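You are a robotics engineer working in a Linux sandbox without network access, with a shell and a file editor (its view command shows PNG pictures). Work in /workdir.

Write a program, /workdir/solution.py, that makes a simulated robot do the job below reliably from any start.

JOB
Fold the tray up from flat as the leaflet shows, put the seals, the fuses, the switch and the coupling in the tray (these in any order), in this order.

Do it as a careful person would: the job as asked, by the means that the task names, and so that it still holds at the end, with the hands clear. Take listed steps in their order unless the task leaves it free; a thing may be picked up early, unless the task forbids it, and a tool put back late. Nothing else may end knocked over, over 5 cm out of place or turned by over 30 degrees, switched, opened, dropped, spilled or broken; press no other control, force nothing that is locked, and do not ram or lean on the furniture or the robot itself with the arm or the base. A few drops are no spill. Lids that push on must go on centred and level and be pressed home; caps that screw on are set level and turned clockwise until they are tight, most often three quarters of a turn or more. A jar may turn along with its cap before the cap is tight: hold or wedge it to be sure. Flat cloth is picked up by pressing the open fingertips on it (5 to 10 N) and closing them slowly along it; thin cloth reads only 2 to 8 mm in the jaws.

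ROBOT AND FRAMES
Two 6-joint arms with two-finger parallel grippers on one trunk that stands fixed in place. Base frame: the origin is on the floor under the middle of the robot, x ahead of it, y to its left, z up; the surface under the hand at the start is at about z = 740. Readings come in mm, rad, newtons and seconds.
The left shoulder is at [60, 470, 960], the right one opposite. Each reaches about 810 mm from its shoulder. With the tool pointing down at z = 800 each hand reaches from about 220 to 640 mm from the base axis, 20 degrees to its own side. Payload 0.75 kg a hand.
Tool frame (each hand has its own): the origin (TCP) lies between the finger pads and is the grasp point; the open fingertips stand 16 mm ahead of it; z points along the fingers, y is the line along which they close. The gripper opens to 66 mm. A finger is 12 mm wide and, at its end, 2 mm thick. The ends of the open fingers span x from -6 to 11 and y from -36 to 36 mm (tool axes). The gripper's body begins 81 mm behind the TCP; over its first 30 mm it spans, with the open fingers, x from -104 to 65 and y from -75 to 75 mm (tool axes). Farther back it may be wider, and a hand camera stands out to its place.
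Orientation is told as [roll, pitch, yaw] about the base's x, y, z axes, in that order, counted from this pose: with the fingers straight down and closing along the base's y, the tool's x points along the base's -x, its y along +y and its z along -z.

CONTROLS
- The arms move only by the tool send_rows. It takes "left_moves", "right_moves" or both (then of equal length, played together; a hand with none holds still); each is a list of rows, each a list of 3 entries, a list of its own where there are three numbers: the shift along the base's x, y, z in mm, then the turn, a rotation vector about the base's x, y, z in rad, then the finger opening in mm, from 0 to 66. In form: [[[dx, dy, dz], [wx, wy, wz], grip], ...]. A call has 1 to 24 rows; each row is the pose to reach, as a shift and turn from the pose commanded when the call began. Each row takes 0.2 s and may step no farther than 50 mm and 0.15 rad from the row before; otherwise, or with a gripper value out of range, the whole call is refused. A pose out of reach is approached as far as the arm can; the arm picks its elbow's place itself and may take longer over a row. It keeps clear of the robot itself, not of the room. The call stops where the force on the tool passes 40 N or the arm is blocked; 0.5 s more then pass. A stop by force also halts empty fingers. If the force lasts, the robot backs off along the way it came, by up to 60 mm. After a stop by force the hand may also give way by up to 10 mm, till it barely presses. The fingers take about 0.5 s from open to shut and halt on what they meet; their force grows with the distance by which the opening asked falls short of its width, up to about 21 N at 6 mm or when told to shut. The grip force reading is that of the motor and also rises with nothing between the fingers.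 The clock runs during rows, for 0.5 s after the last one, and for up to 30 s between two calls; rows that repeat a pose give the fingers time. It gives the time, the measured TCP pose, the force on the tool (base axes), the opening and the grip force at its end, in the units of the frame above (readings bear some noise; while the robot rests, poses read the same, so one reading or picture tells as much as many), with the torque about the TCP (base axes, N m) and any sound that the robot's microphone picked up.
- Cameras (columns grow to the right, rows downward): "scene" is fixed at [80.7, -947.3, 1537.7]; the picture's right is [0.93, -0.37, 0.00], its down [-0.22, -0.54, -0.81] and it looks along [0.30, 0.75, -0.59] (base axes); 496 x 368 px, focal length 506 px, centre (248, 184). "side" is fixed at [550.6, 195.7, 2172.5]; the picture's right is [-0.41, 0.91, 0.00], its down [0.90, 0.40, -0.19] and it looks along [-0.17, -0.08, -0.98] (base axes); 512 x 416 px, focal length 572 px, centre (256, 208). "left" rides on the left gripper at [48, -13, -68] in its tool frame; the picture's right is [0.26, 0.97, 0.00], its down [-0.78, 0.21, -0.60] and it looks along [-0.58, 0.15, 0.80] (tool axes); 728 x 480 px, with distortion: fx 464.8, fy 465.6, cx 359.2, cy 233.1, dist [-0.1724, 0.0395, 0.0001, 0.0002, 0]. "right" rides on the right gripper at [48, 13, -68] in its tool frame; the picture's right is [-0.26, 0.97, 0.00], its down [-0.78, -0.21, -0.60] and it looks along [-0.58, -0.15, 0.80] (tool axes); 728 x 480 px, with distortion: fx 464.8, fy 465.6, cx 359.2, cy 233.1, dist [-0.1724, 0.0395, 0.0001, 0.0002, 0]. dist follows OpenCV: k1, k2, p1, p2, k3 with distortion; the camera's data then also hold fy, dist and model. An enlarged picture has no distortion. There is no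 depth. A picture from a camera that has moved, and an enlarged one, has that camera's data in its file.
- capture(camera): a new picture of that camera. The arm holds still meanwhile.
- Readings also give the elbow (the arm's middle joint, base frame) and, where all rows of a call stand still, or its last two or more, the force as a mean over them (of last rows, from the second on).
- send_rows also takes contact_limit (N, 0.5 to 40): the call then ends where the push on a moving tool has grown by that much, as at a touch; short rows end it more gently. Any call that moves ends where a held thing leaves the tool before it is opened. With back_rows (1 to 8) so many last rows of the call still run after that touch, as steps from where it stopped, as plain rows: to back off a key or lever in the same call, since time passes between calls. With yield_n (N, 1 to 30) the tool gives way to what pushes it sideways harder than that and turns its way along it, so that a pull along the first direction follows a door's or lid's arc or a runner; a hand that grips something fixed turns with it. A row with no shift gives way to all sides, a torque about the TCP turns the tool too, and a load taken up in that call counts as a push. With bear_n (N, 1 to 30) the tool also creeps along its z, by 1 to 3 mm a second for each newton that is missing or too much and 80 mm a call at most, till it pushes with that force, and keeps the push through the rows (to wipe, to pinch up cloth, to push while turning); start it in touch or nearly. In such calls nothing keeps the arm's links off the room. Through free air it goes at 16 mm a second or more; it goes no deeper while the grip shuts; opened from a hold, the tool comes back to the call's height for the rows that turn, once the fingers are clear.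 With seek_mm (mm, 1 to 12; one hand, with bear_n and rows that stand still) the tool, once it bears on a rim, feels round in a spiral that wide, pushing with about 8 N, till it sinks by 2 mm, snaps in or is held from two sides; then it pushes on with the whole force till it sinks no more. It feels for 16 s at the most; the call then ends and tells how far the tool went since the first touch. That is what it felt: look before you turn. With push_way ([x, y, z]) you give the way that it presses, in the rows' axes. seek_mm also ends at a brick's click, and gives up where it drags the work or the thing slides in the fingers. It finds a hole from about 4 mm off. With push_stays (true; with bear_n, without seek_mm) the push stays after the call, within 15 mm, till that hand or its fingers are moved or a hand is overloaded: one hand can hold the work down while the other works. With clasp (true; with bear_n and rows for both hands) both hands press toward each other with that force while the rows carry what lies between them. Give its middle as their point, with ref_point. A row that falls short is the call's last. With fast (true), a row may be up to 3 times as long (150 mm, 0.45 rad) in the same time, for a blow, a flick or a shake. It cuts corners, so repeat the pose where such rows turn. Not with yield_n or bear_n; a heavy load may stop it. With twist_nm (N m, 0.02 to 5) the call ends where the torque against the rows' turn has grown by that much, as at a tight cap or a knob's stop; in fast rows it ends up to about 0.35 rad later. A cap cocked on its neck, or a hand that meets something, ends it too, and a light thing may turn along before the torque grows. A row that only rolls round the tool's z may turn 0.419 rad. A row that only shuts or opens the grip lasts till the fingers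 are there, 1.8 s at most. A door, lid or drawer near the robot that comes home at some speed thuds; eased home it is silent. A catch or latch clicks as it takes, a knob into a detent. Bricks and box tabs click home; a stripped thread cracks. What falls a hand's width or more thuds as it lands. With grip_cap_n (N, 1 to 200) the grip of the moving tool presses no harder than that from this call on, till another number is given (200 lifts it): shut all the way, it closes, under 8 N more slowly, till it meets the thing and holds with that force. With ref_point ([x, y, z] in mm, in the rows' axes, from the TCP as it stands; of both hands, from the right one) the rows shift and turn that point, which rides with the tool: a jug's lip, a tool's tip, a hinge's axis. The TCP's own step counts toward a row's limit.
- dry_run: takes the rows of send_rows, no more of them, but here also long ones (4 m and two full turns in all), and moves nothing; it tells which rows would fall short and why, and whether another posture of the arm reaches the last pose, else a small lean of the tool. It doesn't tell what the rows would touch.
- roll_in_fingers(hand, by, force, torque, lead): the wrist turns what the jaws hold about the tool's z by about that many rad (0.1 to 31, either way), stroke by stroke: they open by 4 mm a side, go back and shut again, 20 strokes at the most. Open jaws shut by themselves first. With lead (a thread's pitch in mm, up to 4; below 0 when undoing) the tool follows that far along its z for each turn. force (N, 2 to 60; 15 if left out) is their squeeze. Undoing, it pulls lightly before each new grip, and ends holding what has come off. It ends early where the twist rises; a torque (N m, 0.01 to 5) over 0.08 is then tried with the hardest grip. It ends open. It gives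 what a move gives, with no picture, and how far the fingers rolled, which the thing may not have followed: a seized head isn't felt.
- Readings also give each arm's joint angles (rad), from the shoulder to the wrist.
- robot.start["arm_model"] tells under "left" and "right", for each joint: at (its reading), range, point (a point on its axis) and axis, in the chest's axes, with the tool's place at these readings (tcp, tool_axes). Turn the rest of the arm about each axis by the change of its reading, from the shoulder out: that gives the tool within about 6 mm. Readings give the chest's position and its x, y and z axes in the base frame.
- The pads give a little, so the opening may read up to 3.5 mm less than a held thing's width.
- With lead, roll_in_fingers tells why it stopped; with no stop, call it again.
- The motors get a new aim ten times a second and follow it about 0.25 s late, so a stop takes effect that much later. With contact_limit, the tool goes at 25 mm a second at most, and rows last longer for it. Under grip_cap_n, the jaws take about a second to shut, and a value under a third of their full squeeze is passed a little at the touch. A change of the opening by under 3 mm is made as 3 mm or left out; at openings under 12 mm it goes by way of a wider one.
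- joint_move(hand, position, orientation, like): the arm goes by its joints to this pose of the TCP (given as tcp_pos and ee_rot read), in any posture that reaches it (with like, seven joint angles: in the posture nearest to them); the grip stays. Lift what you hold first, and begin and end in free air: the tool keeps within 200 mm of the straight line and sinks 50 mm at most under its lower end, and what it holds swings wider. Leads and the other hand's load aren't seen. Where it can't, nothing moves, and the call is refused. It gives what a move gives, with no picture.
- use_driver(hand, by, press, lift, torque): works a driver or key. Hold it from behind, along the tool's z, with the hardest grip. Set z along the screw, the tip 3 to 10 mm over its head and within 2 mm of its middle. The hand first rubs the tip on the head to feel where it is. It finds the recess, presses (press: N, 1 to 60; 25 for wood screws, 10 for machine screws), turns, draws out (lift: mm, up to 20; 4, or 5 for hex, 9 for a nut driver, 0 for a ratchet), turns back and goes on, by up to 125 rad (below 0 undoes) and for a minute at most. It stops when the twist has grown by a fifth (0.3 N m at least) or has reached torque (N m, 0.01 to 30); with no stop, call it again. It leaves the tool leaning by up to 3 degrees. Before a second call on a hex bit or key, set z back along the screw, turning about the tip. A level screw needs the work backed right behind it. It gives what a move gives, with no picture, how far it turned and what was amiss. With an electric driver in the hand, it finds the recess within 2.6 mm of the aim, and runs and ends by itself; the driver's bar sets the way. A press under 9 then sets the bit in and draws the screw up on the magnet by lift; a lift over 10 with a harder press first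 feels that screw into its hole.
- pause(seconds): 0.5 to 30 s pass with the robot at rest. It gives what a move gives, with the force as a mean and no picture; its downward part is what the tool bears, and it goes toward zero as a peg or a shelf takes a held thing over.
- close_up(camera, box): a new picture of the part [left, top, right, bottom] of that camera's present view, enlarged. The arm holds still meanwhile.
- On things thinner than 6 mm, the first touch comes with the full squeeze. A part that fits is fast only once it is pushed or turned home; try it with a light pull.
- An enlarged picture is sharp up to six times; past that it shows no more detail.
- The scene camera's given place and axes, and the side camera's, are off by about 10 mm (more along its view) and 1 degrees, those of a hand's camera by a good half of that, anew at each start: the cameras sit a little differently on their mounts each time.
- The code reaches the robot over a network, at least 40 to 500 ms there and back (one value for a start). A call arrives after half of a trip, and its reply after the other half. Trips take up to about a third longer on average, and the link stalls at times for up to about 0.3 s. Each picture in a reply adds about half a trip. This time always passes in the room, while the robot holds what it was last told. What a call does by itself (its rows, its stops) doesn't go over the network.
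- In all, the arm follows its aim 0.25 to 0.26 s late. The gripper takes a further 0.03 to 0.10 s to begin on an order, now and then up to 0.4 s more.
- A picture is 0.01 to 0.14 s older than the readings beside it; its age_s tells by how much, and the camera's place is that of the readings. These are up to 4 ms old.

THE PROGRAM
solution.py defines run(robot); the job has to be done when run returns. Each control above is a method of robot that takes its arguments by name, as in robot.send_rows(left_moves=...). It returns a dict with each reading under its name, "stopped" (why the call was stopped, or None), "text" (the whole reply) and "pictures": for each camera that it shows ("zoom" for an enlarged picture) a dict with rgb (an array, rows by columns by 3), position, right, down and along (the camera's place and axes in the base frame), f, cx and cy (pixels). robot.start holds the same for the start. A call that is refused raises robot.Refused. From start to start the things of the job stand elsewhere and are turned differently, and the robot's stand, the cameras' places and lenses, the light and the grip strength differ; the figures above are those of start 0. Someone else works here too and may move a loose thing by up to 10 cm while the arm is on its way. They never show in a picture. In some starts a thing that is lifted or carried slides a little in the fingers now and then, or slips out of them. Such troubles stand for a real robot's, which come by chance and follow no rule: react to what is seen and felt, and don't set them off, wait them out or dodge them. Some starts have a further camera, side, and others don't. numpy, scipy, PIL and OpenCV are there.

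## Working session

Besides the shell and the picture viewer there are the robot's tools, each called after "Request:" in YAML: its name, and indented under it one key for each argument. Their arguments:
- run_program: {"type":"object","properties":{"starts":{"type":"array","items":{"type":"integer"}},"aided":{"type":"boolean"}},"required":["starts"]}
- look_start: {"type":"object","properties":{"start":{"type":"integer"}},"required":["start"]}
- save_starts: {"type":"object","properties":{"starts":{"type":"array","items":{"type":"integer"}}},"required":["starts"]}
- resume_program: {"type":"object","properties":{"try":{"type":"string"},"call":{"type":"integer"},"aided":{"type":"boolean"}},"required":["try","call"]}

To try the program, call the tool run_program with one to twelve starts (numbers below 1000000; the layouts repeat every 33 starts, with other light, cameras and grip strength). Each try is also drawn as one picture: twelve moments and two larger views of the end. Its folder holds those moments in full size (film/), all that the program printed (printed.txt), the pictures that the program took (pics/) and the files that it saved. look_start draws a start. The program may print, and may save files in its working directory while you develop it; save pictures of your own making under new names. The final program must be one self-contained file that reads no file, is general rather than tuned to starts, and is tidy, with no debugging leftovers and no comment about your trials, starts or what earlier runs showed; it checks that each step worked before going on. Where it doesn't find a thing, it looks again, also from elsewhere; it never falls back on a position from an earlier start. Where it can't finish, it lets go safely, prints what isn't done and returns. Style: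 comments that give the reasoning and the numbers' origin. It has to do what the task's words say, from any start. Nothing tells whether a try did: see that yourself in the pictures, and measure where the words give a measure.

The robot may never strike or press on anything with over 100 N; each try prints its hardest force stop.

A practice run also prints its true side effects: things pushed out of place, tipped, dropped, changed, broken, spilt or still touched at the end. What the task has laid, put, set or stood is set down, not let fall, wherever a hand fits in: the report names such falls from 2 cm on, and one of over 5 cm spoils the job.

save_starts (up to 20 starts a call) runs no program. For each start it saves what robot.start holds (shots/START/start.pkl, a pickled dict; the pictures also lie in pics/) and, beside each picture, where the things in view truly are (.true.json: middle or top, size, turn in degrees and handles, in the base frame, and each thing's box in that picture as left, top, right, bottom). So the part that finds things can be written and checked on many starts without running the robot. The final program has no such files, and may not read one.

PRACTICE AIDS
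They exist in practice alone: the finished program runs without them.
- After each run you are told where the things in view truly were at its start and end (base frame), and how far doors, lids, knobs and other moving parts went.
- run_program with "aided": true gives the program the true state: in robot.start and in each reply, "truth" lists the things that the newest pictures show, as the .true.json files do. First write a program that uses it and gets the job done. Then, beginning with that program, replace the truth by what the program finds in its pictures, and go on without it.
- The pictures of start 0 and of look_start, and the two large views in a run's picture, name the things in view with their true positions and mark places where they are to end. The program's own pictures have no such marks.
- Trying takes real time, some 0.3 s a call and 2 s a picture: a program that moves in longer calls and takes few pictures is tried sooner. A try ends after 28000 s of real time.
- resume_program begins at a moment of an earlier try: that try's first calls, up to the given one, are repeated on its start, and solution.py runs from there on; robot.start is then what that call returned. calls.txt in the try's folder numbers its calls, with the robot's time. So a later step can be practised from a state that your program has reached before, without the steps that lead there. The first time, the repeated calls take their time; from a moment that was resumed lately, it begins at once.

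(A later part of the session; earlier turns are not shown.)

```bash
cd /workdir && cat src/60_fold.py
```

```text
# ---------------------------------------------------------------- folding strokes

YIELD = 15.0  # degrees up to which a crease springs all the way back


def kept(bend):
    """The angle that a crease keeps after it was bent this far."""
    return 0.62 * (bend - YIELD)


class Stroke:
    """One way for one hand to do a step: its key poses (the first in free air), the card's points at each of
    them, whether the fingers are meant to touch that card, and a cost (in mm of clearance) for being second best."""
    card, touches, cost = (), True, 0.0


def lowest_corner(R):
    """The tool x of that corner of a fingertip (which spans x = -1 to 9) that is lowest."""
    return 4 - 5 * np.clip(R[2, 0] * 20, -1, 1)


class Hold(Stroke):
    """The shut fingers pin a flat panel to the bench, leaning out of the other hand's way."""

    PRESS = 18.0  # N; with the joints' friction on top, much more trips the robot's 40 N stop
    touches = False

    def __init__(self, arm, tray, spot, lean, spin, card):
        R = tray.hand((0, -arm.side * np.sin(lean), -np.cos(lean)), (0, arm.side, 0)) @ rot_z(spin)
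        self.arm, self.pose = arm, Pose(tray.at(*spot, CARD), R, 0, (lowest_corner(R), 0, 0))
        self.keys, self.card = [self.pose.but(85 * UP), self.pose.but(push=-self.PRESS * UP)], [(), card]
        self.cost = 10 * lean + abs(spin) + abs(spot[1]) / 6 * (abs(spot[1]) < HALF_LENGTH)

    def press(self, rig):
        rig.travel(self.arm, self.keys[0])
        rig.move({self.arm: self.pose.but(7 * UP)}, 15)
        rig.move({self.arm: [self.pose, self.keys[1]]}, 3)
        self.ease(rig, 34)

    def ease(self, rig, limit):
        """Press less hard if the reading has passed this limit."""
        if self.arm.force > limit:
            rig.move({self.arm: self.pose.but(push=-max(norm(self.arm.goal.push) + limit - 3 - self.arm.force, 10) * UP)})

    def lift(self, rig):
        rig.move({self.arm: [self.pose, self.pose.but(6 * UP)]}, 3)
        rig.move({self.arm: self.keys[0]})


def floor_holds(arm, tray, x, ys, card):
    return [Hold(arm, tray, (x, y * arm.side), lean, spin, card)
            for y in ys for lean in (0.2, 0.4, 0.55, 0.7) for spin in (0, np.pi / 2, -np.pi / 2, np.pi)]


class StartEar(Stroke):
    """The flat blank offers only its 3 mm edge. One finger presses next to an ear's crease, the other
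    squeezes the ear's end, and the hand rolls about the first: friction takes the ear along."""

    PRESS, SQUEEZE = 17.0, 5.0  # N; the ear needs 0.7 N, and a harder squeeze pops the soft pad off the edge
    LEVEL, ROLL = -2.2, 32.0    # degrees; the first puts the outer fingertip just over the bench
    WIDTH = 62.5

    def __init__(self, arm, tray, side, lean, flip):
        self.arm, self.ear = arm, ("ear", side, arm.side)
        self.spot, self.axis = tray.at(88 * side, EAR_CREASE * arm.side, CARD), tray.way(arm.side, 0, 0)
        # The hand leans, if it must, along the crease toward its shoulder.
        back = self.axis * np.sign(self.axis @ (arm.shoulder - self.spot))
        self.R = tool_axes(-np.cos(lean) * UP - np.sin(lean) * back, flip * back)
        self.outer = np.sign(self.R[:, 1] @ tray.way(0, arm.side, 0))
        self.keys = [self.pose(self.LEVEL).but(80 * UP)] + [self.pose(a, self.PRESS) for a in np.linspace(self.LEVEL, self.ROLL, 4)]
        self.cost = 20 * abs(lean)

    def pose(self, roll, press=0.0, gap=66, span=66):
        return Pose(self.spot, turn(self.axis * rad(roll)) @ self.R, gap,
                    (lowest_corner(self.R), -self.outer * span / 2, 0), -press * UP)

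    def work(self, rig):
        arm, roll = self.arm, self.LEVEL
        rig.travel(arm, self.keys[0])
        rig.move({arm: self.pose(roll).but(8 * UP)})
        rig.settle(arm, 1.0, axes=(0, 1))
        rig.move({arm: [self.pose(roll), self.keys[1]]}, 3)
        rig.move({arm: [self.pose(roll, self.PRESS, 0, self.WIDTH)] * 6}, grip_cap_n=self.SQUEEZE)
        while roll < self.ROLL and arm.gap > self.WIDTH - 14:
            roll = min(roll + 12, self.ROLL)
            rig.move({arm: self.pose(roll, self.PRESS, 0, self.WIDTH)}, 6)
        # Open and roll back before rising, or the outer finger hooks the ear.
        rig.move({arm: [self.pose(roll, 0, 0, arm.gap), self.pose(roll, 0, 66, arm.gap).but(3 * UP)]}, 8)
        rig.move({arm: [self.pose(roll).but(3 * UP), self.pose(self.LEVEL).but(5 * UP)]}, 12)
        rig.move({arm: self.keys[0]})


def ear_starts(arm, tray, side):
    return [StartEar(arm, tray, side, lean, flip) for lean in (0, 0.15, -0.15, 0.3, -0.3, 0.45) for flip in (1, -1)]


def dragging(tray, goal, lift):
    """The motion, as a turn and a shift for t from 0 to 1, that slides the tray to another place."""
    def motion(t):
        now = Frame(*tray.numbers + np.clip(1.5 * t - 0.25, 0, 1) * (goal.numbers - tray.numbers))
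        R = now.R @ tray.R.T
        return R, now.origin - R @ tray.origin + lift * min(1, 6 * t, 0.15 + 6 * (1 - t)) * UP
    return motion


def tipping(tray, panel, angle):
    """The motion that tips the tray about a panel's crease while that panel lies still."""
    _, crease, out = CREASES[panel]

    def motion(t):
        R = turn(tray.way(np.cross(UP, out)) * rad(angle * t))
        return R, tray.at(crease) - R @ tray.at(crease)
    return motion


class Grip(Stroke):
    """The jaws take hold of the card and move the tray."""

    def __init__(self, arm, pose, width, squeeze, motion, card, entry=None):
        self.arm, self.pose, self.width, self.squeeze, self.motion = arm, pose, width, squeeze, motion
        self.entry, self.done = entry or pose, 0   # done: how far the motion has gone
        self.keys = [self.entry.but(70 * UP)] + [self.moved(t, pose.gap) for t in np.linspace(0, 1, 4)]
        self.card = [()] + [card @ R.T + shift for R, shift in map(motion, np.linspace(0, 1, 4))]

    def moved(self, t, gap=0):
        R, shift = self.motion(t)
        return Pose(R @ self.pose.point + shift, R @ self.pose.R, gap, self.pose.at)

    def holds(self):
        return self.width - 4 < self.arm.gap < self.width + 4

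    def arrive(self, rig):
        rig.move({self.arm: self.entry}, 4)
        rig.settle(self.arm, 1.0)

    def take(self, rig):
        arm = self.arm
        rig.travel(arm, self.keys[0])
        rig.move({arm: self.entry.but(20 * UP)})
        rig.settle(arm, 1.0)
        self.arrive(rig)
        rig.move({arm: [self.pose] + [self.moved(0)] * 4}, 6, grip_cap_n=5)
        rig.move({arm: [self.moved(0)] * 2}, grip_cap_n=self.squeeze)
        return self.holds()

    def carry(self, rig, start, end):
        rig.move({self.arm: [self.moved(t) for t in np.linspace(start, end, 13)[1:]]}, 10)
        self.done = end

    def let_go(self, rig):
        open_ = self.arm.goal.but(gap=self.pose.gap)
        rig.move({self.arm: [open_] * 3})
        self.leave(rig)
        rig.move({self.arm: open_.but(70 * UP)}, 15)

    def leave(self, rig):
        pass


def gripping(arm, tray, lean, flip):
    """Tool axes for jaws that close across the tray, leaning toward their own end of it."""
    return tray.hand((0, -arm.side * np.sin(lean), -np.cos(lean)), (0, flip * arm.side, 0))


class EarGrip(Grip):
    """A started ear stands clear of the end wall beside it, so the jaws can take it by its two side edges.
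    The slit between the two is a little narrower than a fingertip, which jams there if it is too low."""

    OVER = 2.2  # mm over the end wall; where the jaws take it, the ear's edge is 3 to 6 mm over it

    def __init__(self, arm, tray, side, lean, flip, motion, card):
        R = gripping(arm, tray, lean, flip)
        pose = Pose(tray.at(92.5 * side, (134 + 15 * lean) * arm.side, CARD + self.OVER), R, 62, (lowest_corner(R), 0, 0))
        super().__init__(arm, pose, 45, 11, motion, card)
        self.tray, self.cost = tray, 20 * abs(lean)

    def arrive(self, rig):
        """The cameras give the height only to 2 mm, so the inner finger feels for the end wall."""
        arm = self.arm
        rig.move({arm: self.pose.but(-(self.OVER + 2.5) * UP)}, 3)
        self.pose = self.pose.but(np.clip(arm.where(self.pose.at)[2] - TABLE - CARD, -2.5, 2.5) * UP)
        rig.move({arm: self.pose}, 3)
        rig.settle(arm, 0.6, axes=(2,))

    def leave(self, rig):
        """If the blank rises with the open jaws, it is put back, and the other hand holds it down."""
        arm, low = self.arm, self.arm.goal
        before = rig.look(arm)
        rig.move({arm: low.but(30 * UP)}, 15)
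        if came_along(before, rig.look(arm), low.tip):
            rig.move({arm: low}, 8)
            R, shift = self.motion(self.done)
            tray = Frame(*(R @ self.tray.origin + shift)[:2], self.tray.yaw + rotvec(R)[2], self.tray.folds)
            _, strokes = rig.choose([self], floor_holds(rig.other(arm), tray, 0, (-30, 10, 50), tray.card_points()))
            if not strokes:
                raise Failed("the blank sticks to a finger")
            strokes[1].press(rig)
            rig.move({arm: low.but(30 * UP)}, 8)
            strokes[1].lift(rig)


def ear_grips(arm, tray, side, motion):
    card = tray.card_points()
    return [EarGrip(arm, tray, side, lean, flip, motion, card) for lean in (0, 0.15, 0.3, -0.15) for flip in (1, -1)]


def wall_grips(arm, tray, side, motion):
    grips, card = [], tray.card_points()
    for y, lean, flip in itertools.product((45, 80), (0.1, 0.3, 0.5, 0.7), (1, -1)):
        pose = Pose(tray.on(("wall", side), side * (WALL_EDGE - 9), y * arm.side, CARD / 2), gripping(arm, tray, lean, flip), 30, (4, 0, -8))
        grips.append(Grip(arm, pose, 2, 15, motion, card))
        grips[-1].cost = 10 * lean + y / 20
    return grips


def tipped_points(tray, panel, motion):
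    """Points on the rims of all that rises while this panel is pinned."""
    def rises(name):
        return name is None or name != panel and rises(CREASES[name][0])
    rims = np.vstack([tray.on(name, RIMS[name]) for name in SHAPES if rises(name)])
    points = np.vstack([rims @ R.T + shift for R, shift in map(motion, (0, 0.5, 1))])
    return points[points[:, 2] > TABLE + 8]


def drag(grip, rig):
    if grip.take(rig):
        grip.carry(rig, 0, 1)
    grip.let_go(rig)


def tip_up(grip, rig, hold):
    """A crease is too stiff to be bent by friction on a flat panel's edge. So one hand pins the panel and
    the other tips the rest of the tray up: that gives the crease a set, and the panel stands off the bench."""
    if grip.take(rig):
        hold.press(rig)
        grip.carry(rig, 0, 1)
        grip.carry(rig, 1, 0.4)
        hold.lift(rig)
        grip.carry(rig, 0.4, 0.02)
    grip.let_go(rig)


class PushWall(Stroke):
    """One open finger, slanted like a ramp, takes a long wall round its crease."""

    RAMP, GAP, DEPTH = 0.2, 50.0, 11.0
    FORCE, PRELOAD = 4.0, 3.0  # N: what bends the crease, and the push toward it that keeps the edge on the ramp

    def __init__(self, arm, tray, side, y, lean, flip, bend):
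        self.arm, self.tray, self.side, self.y, self.bend = arm, tray, side, y, bend
        self.wall = "wall", side
        self.start = deg(tray.folds[self.wall])
        self.R = turn(tray.way(0, side * self.RAMP, 0)) @ gripping(arm, tray, lean, flip)
        self.finger = vec(lowest_corner(self.R), np.sign(self.R[:, 1] @ tray.way(side, 0, 0)) * self.GAP / 2, 0)
        angles = np.linspace(self.start, bend, 4)
        self.keys = [self.pose(self.start, 9).but(75 * UP)] + [self.pose(a) for a in angles]
        self.card = [()] + [tray.card_points([{self.wall: a}]) for a in angles]
        self.cost = 10 * lean + abs(y) / 12

    def pose(self, angle, off=0.0):
        tray = self.tray.folded({self.wall: angle})
        R = tray.panel(self.wall)[0]
        load = 0 if off else np.clip((angle - self.start) / YIELD, 0, 1)
        push = load * (self.FORCE * R[:, 2] - self.PRELOAD * np.clip((70 - angle) / 30, 0, 1) * self.side * R[:, 0])
        if angle < 90 - deg(self.RAMP):
            # The wall's edge rides on the finger's face, above the tip,
            depth = min(self.DEPTH + 8 * load * np.clip((75 - angle) / 25, 0, 1), (WALL_EDGE - HALF_WIDTH) * np.sin(rad(angle)) - 2)
            return Pose(tray.on(self.wall, self.side * (WALL_EDGE + off), self.y, 0), self.R, self.GAP, self.finger - depth * UP, push)
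        # and later the tip bears on the wall's back.
        return Pose(tray.on(self.wall, self.side * (WALL_EDGE - self.DEPTH), self.y, -off), self.R, self.GAP, self.finger, push)

    def reached(self):
        x, _, z = self.tray.local(self.arm.where(self.finger)) - (self.side * HALF_WIDTH, 0, CARD / 2)
        return deg(np.arctan2(z, self.side * x) + CARD / 2 / np.hypot(x, z))

    def work(self, rig, hold):
        arm = self.arm
        hold.press(rig)
        rig.travel(arm, self.keys[0])
        rig.move({arm: self.pose(self.start, 9)}, 15)
        aim = 120
        rig.move({arm: [self.pose(a) for a in np.arange(self.start, aim + 1, 4)]}, 4)
        # From here on the ears bear on the end walls: that lifts the floor against the other hand, and can block the wall.
        while aim < self.bend + 28 and self.reached() < self.bend - 1.5 and arm.force < 30:
            hold.ease(rig, 30)
            aim += np.clip(self.bend - self.reached(), 3, 12)
            rig.move({arm: self.pose(aim)}, 3)
        rest = kept(self.bend) - 8
        rig.move({arm: [self.pose(a, 0.1) for a in np.arange(self.bend - 10, rest, -10)] + [self.pose(rest, 12)]}, 10)
        rig.move({arm: arm.goal.but(60 * UP)})
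        hold.lift(rig)


def wall_pushes(arm, tray, side, bend):
    return [PushWall(arm, tray, side, y * arm.side, lean, flip, bend)
            for y in (45, 70, 92) for lean in (0.1, 0.3, 0.5) for flip in (1, -1)]


def ear_turns(arm, tray, side, bend):
    """Pushed from behind, an ear tilts its wall inward and digs into the end wall; so the jaws take it by its
    faces and turn with it. They hold it 48 mm out, where the inner finger still fits beside the wall at the end.
    Where the wrist can't roll that far, the open jaws come down already turned by `lead` degrees."""
    ear, spot = ("ear", side, arm.side), (side * 98, arm.side * 153, CARD / 2)
    grips = []
    for lead, flip in itertools.product((0, 20, 35), (1, -1)):
        start = deg(tray.folds[ear]) + lead
        R0, shift0 = tray.folded({ear: start}).panel(ear)

        def motion(t, start=start, R0=R0, shift0=shift0):
            R, shift = tray.folded({ear: start + t * (bend - start)}).panel(ear)
            return R @ R0.T, shift - R @ R0.T @ shift0 + min(1.5, 6 * t) * UP
        R = tool_axes(-side * R0[:, 0], flip * R0[:, 1])
        grips.append(Grip(arm, Pose(R0 @ spot + shift0, R, 36, (4, 0, 0)), 2, 8, motion, np.zeros((0, 3)),
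                          Pose(tray.on(ear, spot), R, 36, (4, 0, 0))))
        grips[-1].cost, grips[-1].rest = lead / 5, (kept(bend) - start) / (bend - start)
    return grips


def turn_ear(grip, rig, hold):
    hold.press(rig)
    if grip.take(rig):
        grip.carry(rig, 0, 0.5)
        grip.carry(rig, 0.5, 1)
        grip.carry(rig, 1, grip.rest)
    grip.let_go(rig)
    hold.lift(rig)


class RollEnd(Stroke):
    """The shut fingers scoop an end flap up and push its inner wall over the ears. The jaws open on the way, so
    that one finger backs the outer wall while the other takes the inner wall down, and close to click it home."""

    WIDE = 47.0  # the opening at which both fingers first touch
    LOW = 13.0   # the tabs scrape over the floor at the end, and jam unless they are pushed from this low
    TOP, THICK = 54.7, 9.4  # the height and thickness of the doubled wall

    def __init__(self, arm, tray, lean, tilt, flip):
        self.arm, self.tray, self.lean, self.tilt, self.flip = arm, tray, lean, tilt, flip
        self.home = Pose(self.pose(270).tip, self.hand(0))
        # The way in, and the slope of the inner wall from which the roll then goes on.
        if tray.shut(arm.side):
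            self.way_in, self.start = [self.home.but(70 * UP, 36), self.home.but(gap=36)], 270
        elif tray.angle("top", arm.side) + tray.angle("inner", arm.side) > 45:
            self.way_in, self.start = self.astride(), 179
        else:
            entry = Pose(tray.at(0, (INNER_EDGE + 14) * arm.side, 8), self.hand(lean), 0, (4, 0, 0))
            self.way_in, self.start = [entry.but(80 * UP), entry, self.pose(5)], 10
        self.keys = self.way_in[:2] + [self.pose(a) for a in (10, 60, 100, 150, 210, 270) if a >= self.start]
        self.cost = 20 * abs(tilt) + 20 * (0.75 - lean)

    def hand(self, lean):
        return turn(self.tray.way(0, self.tilt, 0)) @ self.tray.hand((0, -self.arm.side * np.sin(lean), -np.cos(lean)), (self.flip, 0, 0))

    def astride(self):
        """A flap that has sprung back half curled is taken between the open jaws."""
        end, R = self.arm.side, self.hand(0.6)
        middle = (self.tray.on(("outer", end), 0, TOP_CREASE * end, 0) + self.tray.on(("inner", end), 0, INNER_EDGE * end, 0)) / 2
        return [Pose(middle + R[:, 2] * (TABLE + z - middle[2]) / R[2, 2], R, 66, (4, 0, 0)) for z in (125, 45)]

    def pose(self, slope):
        """The pose at which the inner wall has turned this far from flat: 270 degrees is home."""
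        end = self.arm.side
        outer = min(0.88 * slope, 90)  # till it stands, the outer wall leaves the other two creases an eighth of the bend
        curl = slope - outer
        top = np.clip(curl - 13, curl / 2, 99)  # the top crease gives first, till the top lies on the ears
        tray = self.tray.folded({("outer", end): outer, ("top", end): top, ("inner", end): curl - top})
        point = tray.on(("inner", end), 0, (INNER_CREASE + np.interp(curl, (60, 150), (33, 43))) * end, 0)
        if curl > 150:
            point[2] = TABLE + self.LOW + abs(curl - 160) / 8
        lean = np.interp(curl, (60, 90, 110, 125), (self.lean, 0.38, 0.1, 0))
        across = HALF_LENGTH + 1 - end * self.tray.local(point)[1]
        gap = across / np.cos(lean) if curl > 60 else np.interp(slope, (55, 85), (0, self.WIDE))
        R = self.hand(lean)
        # It takes 1 N to raise the outer wall and 3 N to curl the rest; once both fingers touch, they balance.
        push = tray.panel(("inner", end))[0][:, 2] * np.interp(slope, (15, 40, 95, 115, 150, 180), (0, 1, 1, 3, 3, 0))
        return Pose(point, R, gap, (4, -np.sign(R[:, 1] @ self.tray.way(0, end, 0)) * gap / 2, 0), push)

    def pinch(self, lean, height):
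        """The shut jaws sit astride the doubled wall, their tips at this height, and lean inward about its top."""
        end, depth = self.arm.side, self.TOP - height
        R = self.hand(-lean)
        gap = self.THICK * np.cos(lean) + (depth + self.THICK * np.sin(lean)) * np.tan(lean)
        outer = np.sign(R[:, 1] @ self.tray.way(0, end, 0))
        return Pose(self.tray.at(0, (HALF_LENGTH + 1.1) * end, self.TOP), R, 0, (4, outer * gap / 2, -depth), -6 * UP)

    def work(self, rig, hold):
        arm = self.arm
        hold.press(rig)
        rig.travel(arm, self.keys[0])
        rig.move({arm: self.way_in[1:]}, 12)
        rig.move({arm: [self.pose(s) for s in range(self.start, 136, 5)] or arm.goal}, 12, grip_cap_n=200)
        clicks = rig.clicks
        try:
            # In one call: between two, the robot would take the closing fold for a thing that slips out.
            rig.move({arm: [self.pose(s) for s in range(max(self.start, 144), 271, 7)] + [self.home] * 3}, 30)
        except Slipped:
            pass
        hold.lift(rig)
        # The tabs now stand on the floor just short of their slots. Leaning the jaws levers them on, and down.
        rig.move({arm: [arm.goal] * 3}, grip_cap_n=12)
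        height = self.tray.local(arm.where())[2]
        doubled = arm.gap < 18
        for lean in (0, 4, 8, 12, 16, 20) * doubled:
            rig.move({arm: self.pinch(rad(lean), height)}, 4)
            if rig.clicks >= clicks + 2:
                break
        edge = self.tray.local(arm.where(arm.goal.at))   # the tray has come along with the jaws
        open_ = Pose(*arm.true_tool(), 34)
        rig.move({arm: [open_] * 3})
        rig.move({arm: open_.but(75 * UP)}, 15)
        if doubled:
            self.press_home(rig, edge)

    def press_home(self, rig, edge):
        """Pressing on the top clicks the tabs if they haven't yet, and squares the fold."""
        arm = self.arm
        top = Pose(self.tray.at(edge[0], edge[1] - self.THICK / 2 * arm.side, self.TOP + 2.5), self.hand(0), 0, (4, 0, 0))
        rig.move({arm: [top.but(28 * UP), top.but(8 * UP)]}, 12)
        rig.settle(arm, 0.8, axes=(0, 1))
        rig.move({arm: [top] + [top.but(push=-force * UP) for force in (5, 10, 14, 17, 17)]}, 3)
        rig.move({arm: [top, top.but(8 * UP)]}, 3)
        rig.move({arm: top.but(45 * UP)})


def end_rolls(arm, tray):
    return [RollEnd(arm, tray, lean, tilt, flip) for lean in (0.75, 0.6) for tilt in (0, -0.2, 0.2) for flip in (1, -1)]
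```

```bash
cd /workdir && ls runs/065_start36 | head -30; ls runs/065_start36/pics | wc -l; sed -n 350,380p runs/065_start36/calls.txt | cut -c1-260; echo; sed -n 364,392p runs/065_start59/calls.txt | cut -c1-260
```

```text
cal40.vw
calls.txt
ck108.pk
ck138.pk
ck163.pk
ck190.pk
ck211.pk
ck239.pk
ck267.pk
ck297.pk
ck324.pk
ck350.pk
ck379.pk
ck40.pk
ck409.pk
ck439.pk
ck457.pk
ck475.pk
ck494.pk
ck512.pk
ck75.pk
film
film.png
log.txt
look108.vw
look138.vw
look163.vw
look190.vw
look211.vw
look239.vw
128
350 839.5 s send_rows
351 846.4 s send_rows
352 848.5 s send_rows
353 850.0 s send_rows
354 853.5 s send_rows
355 856.3 s send_rows
356 862.0 s send_rows
357 863.1 s send_rows
358 868.3 s send_rows
359 870.0 s send_rows
360 871.5 s send_rows
361 872.9 s send_rows
362 874.2 s send_rows
363 876.3 s send_rows
364 878.4 s send_rows
365 880.0 s send_rows
366 881.6 s send_rows
367 883.1 s send_rows
368 884.5 s send_rows
369 886.3 s send_rows
370 888.8 s send_rows
371 891.2 s send_rows
372 892.9 s send_rows
373 894.1 s send_rows
374 897.5 s send_rows
375 901.0 s send_rows
376 903.7 s send_rows
377 904.0 s capture
378 904.4 s capture
379 907.3 s send_rows
380 913.4 s send_rows

364 892.5 s send_rows
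365 899.0 s send_rows
366 901.1 s send_rows
367 902.7 s send_rows
368 907.0 s send_rows
369 909.8 s send_rows
370 915.4 s send_rows
371 916.6 s send_rows
372 922.3 s send_rows
373 923.9 s send_rows
374 925.4 s send_rows
375 926.9 s send_rows
376 928.0 s send_rows
377 929.6 s send_rows
378 931.7 s send_rows
379 933.1 s send_rows
380 934.9 s send_rows
381 936.6 s send_rows
382 937.7 s send_rows
383 940.1 s send_rows
384 941.9 s send_rows
385 943.1 s send_rows
386 946.5 s send_rows
387 950.1 s send_rows
388 953.2 s send_rows
389 953.5 s capture
390 954.0 s capture
391 957.3 s send_rows
392 964.9 s send_rows
```

```bash
cd /workdir && cat src/20_arm.py src/30_rig.py src/65_plan.py
```

```text
# ---------------------------------------------------------------- the arms

# Link sizes as robot.start["arm_model"] gives them; the fingertips stand 16 mm ahead of the TCP.
ELBOW = vec(59.55, 0, 300)
UPPER_ARM, ELBOW_BEND = norm(ELBOW), np.arctan2(ELBOW[0], ELBOW[2])
FOREARM, HAND, TIP = 300.0, 199.7, 16.0
JOINT_LOW = vec(-3.0, -1.75, 0.45, -2.2, 0.2, -3.0)    # ranges, less a stretched elbow or wrist
JOINT_HIGH = vec(3.0, 1.15, 3.05, 2.2, 2.14, 3.0)
STIFFNESS = vec(145, 200, 360, 55, 110, 30) * 1000     # N mm per rad, from pressing on the bench


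class Pose:
    """Where a hand is to be: the point `at` (tool axes, from the middle of the fingertips) goes to
    `point`; `push` is the force (N) that it is to put on what it touches there."""

    def __init__(self, point, R, gap=0.0, at=(0, 0, 0), push=(0, 0, 0)):
        self.R, self.gap, self.at = R, float(np.clip(gap, 0, 66)), vec(*at)
        self.point, self.push = vec(*point), vec(*push)

    @property
    def tip(self):
        return self.point - self.R @ self.at

    def but(self, shift=(0, 0, 0), gap=None, push=None):
        return Pose(self.point + shift, self.R, self.gap if gap is None else gap, self.at,
                    self.push if push is None else push)

    def toward(self, other, t):
        start = self.tip + self.R @ other.at
        return Pose(start + t * (other.point - start), turn(t * rotvec(other.R @ self.R.T)) @ self.R,
                    self.gap + t * (other.gap - self.gap), other.at, self.push + t * (other.push - self.push))


class Arm:
    """One arm: its kinematics, its calibration and what its motors were last told."""

    def __init__(self, name):
        self.name = name
        self.side = 1 if name == "left" else -1
        self.shoulder = vec(60, 470 * self.side, 960)
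        # Errors found by calibration: joint zeros (6), the hand camera's shift and turn on its
        # mount (3 + 3), and the shift and turn of the whole arm (3 + 3).
        self.errors = np.zeros(18)
        self.q = self.aim = self.goal = self.goal_q = self.lag = None
        self.gap, self.force, self.white = 66.0, 0.0, None

    def forward(self, q):
        """TCP and tool axes as the robot itself reckons them from joint angles."""
        m = -self.side
        R = rot_z(m * q[0]) @ rot_y(q[1])
        p = self.shoulder + R @ ELBOW
        R = R @ rot_y(q[2])
        p = p + R[:, 2] * FOREARM
        R = R @ rot_z(m * q[3]) @ rot_y(q[4]) @ rot_z(m * q[5])
        return p + R[:, 2] * HAND, R

    def inverse(self, p, R):
        """Joint angles for a TCP pose (elbow up, wrist bent down), or None."""
        m = -self.side
        w = p - R[:, 2] * HAND - self.shoulder
        c = (w @ w - UPPER_ARM ** 2 - FOREARM ** 2) / (2 * UPPER_ARM * FOREARM)
        if abs(c) > 1:
            return None
        bend, azimuth = np.arccos(c), np.arctan2(w[1], w[0])
        lean = np.arctan2(np.hypot(w[0], w[1]), w[2]) - np.arctan2(FOREARM * np.sin(bend), UPPER_ARM + FOREARM * c)
        M = (rot_z(azimuth) @ rot_y(lean + bend)).T @ R
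        return vec(m * azimuth, lean - ELBOW_BEND, bend + ELBOW_BEND, m * np.arctan2(M[1, 2], M[0, 2]),
                   np.arccos(np.clip(M[2, 2], -1, 1)), m * np.arctan2(M[2, 1], -M[2, 0]))

    def true_tool(self, q=None, errors=None):
        """Where the middle of the fingertips truly is, and the tool's true axes."""
        e = self.errors if errors is None else errors
        p, R = self.forward((self.q if q is None else q) + e[:6])
        B = turn(e[15:18])
        return self.shoulder + e[12:15] + B @ (p + R[:, 2] * TIP - self.shoulder), B @ R

    def joints_for(self, pose):
        """Joint readings at which the hand truly has this pose, or None if it is out of reach."""
        e = self.errors
        B = turn(-e[15:18])
        R = B @ pose.R
        q = self.inverse(self.shoulder + B @ (pose.tip - e[12:15] - self.shoulder) - R[:, 2] * TIP, R)
        if q is None or (q < JOINT_LOW).any() or (q > JOINT_HIGH).any():
            return None
        return q - e[:6]

    def where(self, at=(0, 0, 0)):
        tip, R = self.true_tool()
        return tip + R @ at

    def slack(self, q):
        """How far the aim must lead each joint to move it backward and forward. Friction makes this
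        dead band; at shoulder and elbow it is lopsided, as gravity helps one way."""
        reach = np.sin(q[1] + ELBOW_BEND)
        return (vec(-3.3, -22.6 - 33 * reach, -12.5, -3.5, -4, -3.5) / 1000,
                vec(3.3, 2.1 - 7 * reach, 2.1, 3.5, 4.5, 3.5) / 1000)

    def give(self, q, pose):
        """How far the aim must lie beyond each joint for the hand to push with pose.push."""
        if not pose.push.any():
            return np.zeros(6)
        points = [p + R @ (pose.at + TIP * UP) for p, R in map(self.forward, q + np.vstack([np.zeros(6), 1e-5 * np.eye(6)]))]
        return (np.array(points[1:]) - points[0]) / 1e-5 @ pose.push / STIFFNESS

    def aims_along(self, poses):
        """Motor aims that take the joints through these poses in spite of their friction."""
        aims, q, lag, give = [], self.goal_q, self.lag, self.give(self.goal_q, self.goal)
        for pose in poses:
            new = self.joints_for(pose)
            if new is None:
                raise Failed(f"the {self.name} hand can't reach {pose.tip.round()}")
            # The lead swings over to the other side of the band within 1/12 of the band's width.
            new_give = self.give(new, pose)
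            lag = np.clip(lag + 12 * (new - q + new_give - give), *self.slack(new))
            q, give = new, new_give
            aims.append((q + lag + give, pose, q, lag))
        return aims


GLIDE_STEP = vec(0.07, 0.06, 0.07, 0.12, 0.1, 0.13)  # rad a row
AMPLE = 20.0                                        # mm of clearance past which more is no better


def rest_pose(arm):
    return Pose((310, 330 * arm.side, 910), rot_z(-0.5 * arm.side) @ FINGERS_DOWN, 66)


class Rig:
    """The robot, moved in true coordinates."""

    def __init__(self, robot):
        self.robot = robot
        self.left, self.right = self.arms = Arm("left"), Arm("right")
        self.clicks, self.room = 0, Room()
        self.doubt, self.chance = 0, np.random.default_rng(0)   # doubt: how often running a step has come to nothing
        self.read(robot.start)

    def call(self, control, **arguments):
        try:
            reply = self.read(getattr(self.robot, control)(**arguments))
        except self.robot.Refused as refusal:
            raise Failed(f"{control} was refused: {refusal}")
        self.clicks += sum(line.count("click") for line in reply["text"].splitlines() if line.startswith("heard"))
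        return reply

    def read(self, reply):
        for arm in self.arms:
            # The TCP reading is less noisy than the joints' own.
            R = Rotation.from_euler("xyz", reply[arm.name + "_ee_rot"]).as_matrix() @ FINGERS_DOWN
            joints = np.delete(reply[arm.name + "_joint angles"], 2)
            q = arm.inverse(vec(*reply[arm.name + "_tcp_pos"]), R)
            arm.q = q if q is not None and abs(q - joints).max() < 0.02 else joints
            arm.gap, arm.force = reply[arm.name + "_finger_gap"], norm(reply[arm.name + "_wrist_force"])
        return reply

    def jump(self, arm, pose):
        """Move by the joints through free air. This also makes the motors' aim known exactly."""
        q = arm.joints_for(pose)
        if q is None:
            raise Failed(f"the {arm.name} hand can't reach {pose.tip.round()}")
        p, R = arm.forward(q)
        self.call("joint_move", hand=arm.name, position=p.tolist(), like=np.insert(q, 2, 0).tolist(),
                  orientation=Rotation.from_matrix(R @ FINGERS_DOWN).as_euler("xyz").tolist())
        self.resync(arm, q, pose.gap)

    def resync(self, arm, aim, gap):
        """Go on from where the arm has truly got to."""
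        arm.aim, arm.goal_q, arm.lag = aim, arm.q, np.clip(aim - arm.q, *arm.slack(arm.q))
        arm.goal = Pose(*arm.true_tool(), gap)

    def move(self, ways, step=25.0, **options):
        """Take each arm through its list of poses, `step` mm a row; the n-th poses are reached
        together. Returns why the robot stopped short, or None."""
        ways = {arm: way if isinstance(way, list) else [way] for arm, way in ways.items()}
        fine = {arm: [] for arm in ways}
        for i in range(max(map(len, ways.values()))):
            legs = {arm: (fine[arm][-1] if fine[arm] else arm.goal, way[min(i, len(way) - 1)])
                    for arm, way in ways.items()}
            # A turn counts as the arc that it makes 220 mm out, about the hand's length.
            size = max(max(norm(b.tip - a.tip), 220 * norm(rotvec(b.R @ a.R.T))) for a, b in legs.values())
            n = max(1, int(np.ceil(size / step - 1e-6)))
            for arm, (a, b) in legs.items():
                fine[arm] += [a.toward(b, k / n) for k in range(1, n + 1)]
        return self.play({arm: arm.aims_along(poses) for arm, poses in fine.items()}, **options)

    def glide(self, goals):
        """Take hands through free air to their poses, evenly in the joints."""
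        ways = {}
        for arm, pose in goals.items():
            q = arm.joints_for(pose)
            if q is None:
                raise Failed(f"the {arm.name} hand can't reach {pose.tip.round()}")
            ways[arm] = arm.goal_q, q
        n = max(2, int(np.ceil(max(abs((b - a) / GLIDE_STEP).max() for a, b in ways.values()))))
        return self.play({arm: arm.aims_along([Pose(*arm.true_tool(a + (b - a) * k / n), goals[arm].gap) for k in range(1, n)]
                                              + [goals[arm]]) for arm, (a, b) in ways.items()})

    def play(self, aims, **options):
        rows = []
        last = {arm: arm.aim for arm in aims}
        for i in range(len(next(iter(aims.values())))):
            parts = 1  # a row may step 50 mm and 0.15 rad at most
            for arm in aims:
                (p, R), (p2, R2) = arm.forward(last[arm]), arm.forward(aims[arm][i][0])
                parts = max(parts, int(max(norm(p2 - p) / 45, norm(rotvec(R2 @ R.T)) / 0.14)) + 1)
            rows += [{arm: (last[arm] + (aims[arm][i][0] - last[arm]) * k / parts, *aims[arm][i][1:]) for arm in aims}
                     for k in range(1, parts + 1)]
            last = {arm: aims[arm][i][0] for arm in aims}
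        for i in range(0, len(rows), 24):
            batch, moves = rows[i:i + 24], {}
            for arm in aims:
                p0, R0 = arm.forward(arm.aim)
                moves[arm.name + "_moves"] = [[(p - p0).tolist(), rotvec(R @ R0.T).tolist(), row[arm][1].gap]
                                              for row in batch for p, R in [arm.forward(row[arm][0])]]
            reply = self.call("send_rows", **moves, **options)
            for arm in aims:
                arm.aim, arm.goal, arm.goal_q, arm.lag = batch[-1][arm]
            if reply["stopped"]:
                raise (Slipped if "left the tool" in reply["stopped"] else Failed)(reply["stopped"])
            if "out of reach" in reply["text"]:
                raise Failed("a move was cut short")

    def shift(self, arm, by, gap, **options):
        """Set the jaws, then shift a hand from wherever its motors now aim."""
        n = min(21, int(norm(by) / 12) + 1)
        rows = [[(by * max(k, 0) / n).tolist(), [0, 0, 0], float(gap)] for k in range(-2, n + 1)]
        self.call("send_rows", **{arm.name + "_moves": rows}, **options)

    def withdraw(self):
        """After a stop the motors' aim isn't known: let go, draw both hands straight out, and start afresh."""
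        for arm in sorted(self.arms, key=lambda arm: arm.gap):
            for _ in range(3):
                tip, R = arm.true_tool()
                way = unit(UP - R[:, 2])
                if tip[2] < TABLE + 115:
                    self.shift(arm, way * (TABLE + 135 - tip[2]) / way[2], min(66, arm.gap + 14))
        for arm in self.arms:
            pose = Pose(*arm.true_tool(), arm.gap)
            self.jump(arm, max((pose.but(shift) for shift in ((0, 0, 15), (25, 0, 15), (-25, 25 * arm.side, 15))),
                               key=lambda pose: min(self.clearance(arm, pose), 5)))
        self.rest()

    def rest(self, arms=None):
        """The hand that is farther out on its own side goes first."""
        for arm in sorted(arms or self.arms, key=lambda arm: -arm.side * arm.goal.tip[1]):
            if norm(arm.goal.tip - rest_pose(arm).tip) > 1:
                self.travel(arm, rest_pose(arm))

    def settle(self, arm, within=0.7, tries=3, axes=(0, 1, 2)):
        """Nudge a hand in free air till it is where it was sent."""
        for _ in range(tries):
            if norm((arm.where(arm.goal.at) - arm.goal.point)[list(axes)]) < within:
                break
            miss = arm.goal_q - arm.q
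            low, high = arm.slack(arm.q)
            # A joint that has to go on is led by what it lacks; one that has to go back crosses the band.
            lead = arm.aim - arm.q
            lag = np.where(miss > 0, np.maximum(lead, high), np.minimum(lead, low))
            lag = np.where(abs(miss) < 0.0008, arm.aim - arm.goal_q, lag)
            self.play({arm: [(arm.goal_q + lag, arm.goal, arm.goal_q, lag)]})

    def other(self, arm):
        return self.right if arm is self.left else self.left

    def clearance(self, arm, pose):
        """How far (mm) an arm in this pose is from the room and the other arm."""
        q, other = arm.joints_for(pose), self.other(arm)
        if q is None:
            return -np.inf
        balls = arm_balls(arm, q, pose.gap)
        return min(self.room.gap(balls), ball_gap(balls, arm_balls(other, other.goal_q, other.goal.gap)))

    def sweep(self, stroke):
        """An arm's least clearance (mm) in a stroke from the room, from the card and from the ends of its reach;
        none if a pose is out of reach or a joint would have to unwind. Notes the balls that the arm fills."""
        arm = stroke.arm
        joints = [arm.joints_for(pose) for pose in stroke.keys]
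        if any(q is None for q in joints) or abs(np.diff(joints, axis=0)).max() > 2:
            return -np.inf
        balls = [arm_balls(arm, q, pose.gap) for q, pose in zip(joints, stroke.keys)]
        spare = min(min(self.room.gap(b), 600 - norm(b[0][15] - arm.shoulder), 100 * (q[4] - 0.15),
                        100 * (JOINT_HIGH - q).min() + 5, 100 * (q - JOINT_LOW)[[0, 1, 3, 5]].min() + 5)
                    for b, q in zip(balls, joints))
        # The robot cuts a move short where the motors' aim, as it reckons it, comes near the deck.
        spare = min([spare] + [deck_gap(arm_balls(arm, q + arm.give(q, pose), pose.gap, np.zeros(18))) - 4
                               for q, pose in zip(joints, stroke.keys)])
        first = 6 if stroke.touches else 0
        for (middles, radii), card in zip(balls, stroke.card):
            if len(card):
                spare = min(spare, 4 + ball_gap((middles[first:], radii[first:]), (card, 0)))
        stroke.balls = np.vstack([b[0] for b in balls]), np.concatenate([b[1] for b in balls])
        return spare

    def choose(self, *option_lists):
        """From each list of strokes (one list a hand) take the one that has most clearance and least
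        cost; in doubt, with some chance in it, so that a retry goes another way. Returns the score and the strokes."""
        for stroke in itertools.chain(*option_lists):
            stroke.cost += 4 * self.doubt * self.chance.random()
        lists = [[(stroke, min(spare, AMPLE)) for stroke in options for spare in [self.sweep(stroke)] if spare > 0]
                 for options in option_lists]
        best = -np.inf, None
        for picks in itertools.product(*lists):
            strokes, spares = zip(*picks)
            spare, cost = min(spares), sum(stroke.cost for stroke in strokes)
            if len(strokes) == 2 and spare - cost > best[0]:
                spare = min(spare, ball_gap(strokes[0].balls, strokes[1].balls))
            if spare > 0 and spare - cost > best[0]:
                best = spare - cost, strokes
        return best

    def travel(self, arm, pose):
        """Take a hand through free air to a pose, round its own side if the direct way is too close."""
        other = self.other(arm)
        fixed = arm_balls(other, other.goal_q, other.goal.gap)

        def spare(way):
            joints = [arm.goal_q] + [arm.joints_for(p) for p in way]
            if any(q is None for q in joints):
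                return -np.inf
            balls = [arm_balls(arm, a + (b - a) * t, 66) for a, b in zip(joints, joints[1:]) for t in np.arange(1, 10) / 10]
            return min(min(self.room.gap(b), ball_gap(b, fixed), ball_gap(b, (self.room.card, 22)), b[0][:6, 2].min() - TABLE - 65, 12)
                       for b in balls)
        ways = [[pose]]
        for aside in (vec(0, 0, 60), vec(-25, 110 * arm.side, 40)):
            ways += [[pose.but(aside), pose], [arm.goal.but(aside), pose], [arm.goal.but(aside), pose.but(aside), pose]]
        ways += [[arm.goal.but(aside), rest_pose(arm), pose.but(aside), pose], [rest_pose(arm), pose]]
        for stop in max(ways, key=spare):
            self.glide({arm: stop})

    def look(self, arm):
        return View(self.robot.capture(camera=arm.name)["pictures"][arm.name], arm, arm.q)


# ---------------------------------------------------------------- what to fold next

# Degrees from which a panel counts as started (a finger gets at it), as standing, as turned in.
STARTED, STANDING, TURNED = 7.0, 79.0, 62.0


class Step:
    """A planned step: its strokes, their score, and the tray that it should leave behind."""

    def __init__(self, name, work, choice, after):
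        self.name, self.work, (self.score, self.strokes), self.after = name, work, choice, after

    def do(self, rig):
        self.work(self.strokes[0], rig, *self.strokes[1:])


def best(steps):
    return max(steps, key=lambda step: step.score, default=Step("go on", None, (-np.inf, None), None))


def stands(tray, side):
    """Turning the ears in lets a wall sink back a little; the end walls set that right."""
    return tray.angle("wall", side) > (65 if max(tray.angle("ear", side, end) for end in SIGNS) > 45 else STANDING)


def handles(arm, tray, motion, sides=SIGNS):
    """Grips on the standing walls, or else on the ears that are started."""
    walls = [side for side in sides if stands(tray, side)]
    ears = [side for side in sides if tray.angle("wall", side) < STARTED < tray.angle("ear", side, arm.side)]
    return ([grip for side in walls for grip in wall_grips(arm, tray, side, motion)]
            or [grip for side in ears for grip in ear_grips(arm, tray, side, motion)])


def plan_slide(rig, tray, place):
    after = Frame(*place.numbers, tray.folds)
    # A blank that is held by an ear is lifted there, so that the fingertips don't scrape along the bench.
    lift = 1 if any(stands(tray, side) for side in SIGNS) else 14
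    return best(Step("slide the tray within reach", drag, rig.choose(handles(arm, tray, dragging(tray, after, lift))), after)
                for arm in rig.arms)


def plan_wall_tip(rig, tray, side):
    wall, steps = ("wall", side), []
    motion = tipping(tray, wall, 52)
    for arm in rig.arms:
        grips, other = handles(arm, tray, motion, [-side]), rig.other(arm)
        if grips:
            pins = floor_holds(other, tray, 88 * side, (-10, 20, 50, 80), tipped_points(tray, wall, motion))
            steps.append(Step("lift a long wall", tip_up, rig.choose(grips, pins), tray.folded({wall: 22})))
    return best(steps)


def plan_wall_push(rig, tray, side):
    wall, bend = ("wall", side), 154
    card = tray.card_points([{wall: a} for a in (90, 125, bend)])
    # On the way the end walls bend the ears outward.
    after = tray.folded({wall: 87, **{("ear", side, end): -25 for end in SIGNS}})
    return best(Step("stand a long wall up", PushWall.work,
                     rig.choose(wall_pushes(arm, tray, side, bend), floor_holds(rig.other(arm), tray, -12 * side, (10, 30, 50), card)), after)
                for arm in rig.arms)


def plan_ear_turn(rig, tray, arm, side):
    pins = floor_holds(rig.other(arm), tray, 0, (10, 40, 70), tray.card_points())
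    return Step("turn an ear in", turn_ear, rig.choose(ear_turns(arm, tray, side, 153), pins), tray.folded({("ear", side, arm.side): 80}))


def plan_end(rig, tray, arm):
    end, other = arm.side, rig.other(arm)
    outer = "outer", end
    if tray.angle(*outer) < STARTED:
        motion = tipping(tray, outer, 38)
        pins = floor_holds(arm, tray, 0, [135], tipped_points(tray, outer, motion))
        return Step("lift an end wall", tip_up, rig.choose(handles(other, tray, motion), pins), tray.folded({outer: 16}))
    after = tray.folded(end_folds(end, HOME))
    return Step("roll an end wall over the ears", RollEnd.work,
                rig.choose(end_rolls(arm, tray), floor_holds(other, tray, 0, (10, 40, 60), tray.card_points())), after)


def near(tray, place):
    return norm(tray.origin - place.origin) < 22 and abs(tray.yaw - place.yaw) < rad(7)


def plan_first_wall(rig, tray, place):
    """While the blank is flat, only a started ear gives a hold: to slide it to its place, and to tip it."""
    def by_ear(tray):
        if near(tray, place):
            return best(plan_wall_tip(rig, tray, side) for side in SIGNS)
        return plan_slide(rig, tray, place)
    direct = by_ear(tray)
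    if direct.strokes:
        return direct
    starts = []
    for arm, side in itertools.product(rig.arms, SIGNS):
        if tray.angle("ear", side, arm.side) < STARTED:
            step = Step("lift an ear", StartEar.work, rig.choose(ear_starts(arm, tray, side)), tray.folded({("ear", side, arm.side): 12}))
            if step.strokes:
                step.score = min(step.score, by_ear(step.after).score)
                starts.append(step)
    return best([direct] + [step for step in starts if step.score > -np.inf])


def plan_fold(rig, tray, place):
    """The next step in the leaflet's order: long walls, ears, end walls. None when the tray is done."""
    walls = [side for side in SIGNS if not stands(tray, side)]
    lifted = [side for side in walls if tray.angle("wall", side) > STARTED]
    arms = [arm for arm in rig.arms if not tray.shut(arm.side) or tray.angle("top", arm.side) < HOME - 4]
    ears = [(arm, side) for arm in arms for side in SIGNS if tray.angle("ear", side, arm.side) < TURNED]
    if len(walls) == 2 and not lifted:
        return plan_first_wall(rig, tray, place)
    if not (walls or arms):
        return None

    def plan(tray):
        if walls:
            return plan_wall_push(rig, tray, lifted[0]) if lifted else plan_wall_tip(rig, tray, walls[0])
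        return plan_ear_turn(rig, tray, *ears[0]) if ears else plan_end(rig, tray, arms[0])
    step = plan(tray)
    # A tray that has strayed is slid back if the step has much more room there.
    if step.score < 0 and plan(Frame(*place.numbers, tray.folds)).score > step.score + 12:
        return best([step, plan_slide(rig, tray, place)])
    return step


def forecast(rig, tray, place):
    """All the steps that fold the tray if each goes as planned, up to one that can't be done."""
    steps = []
    while tray and len(steps) < 20:
        step = plan_fold(rig, tray, place)
        steps += [step] if step else []
        tray = step.after if step and step.strokes else None
    return steps
```

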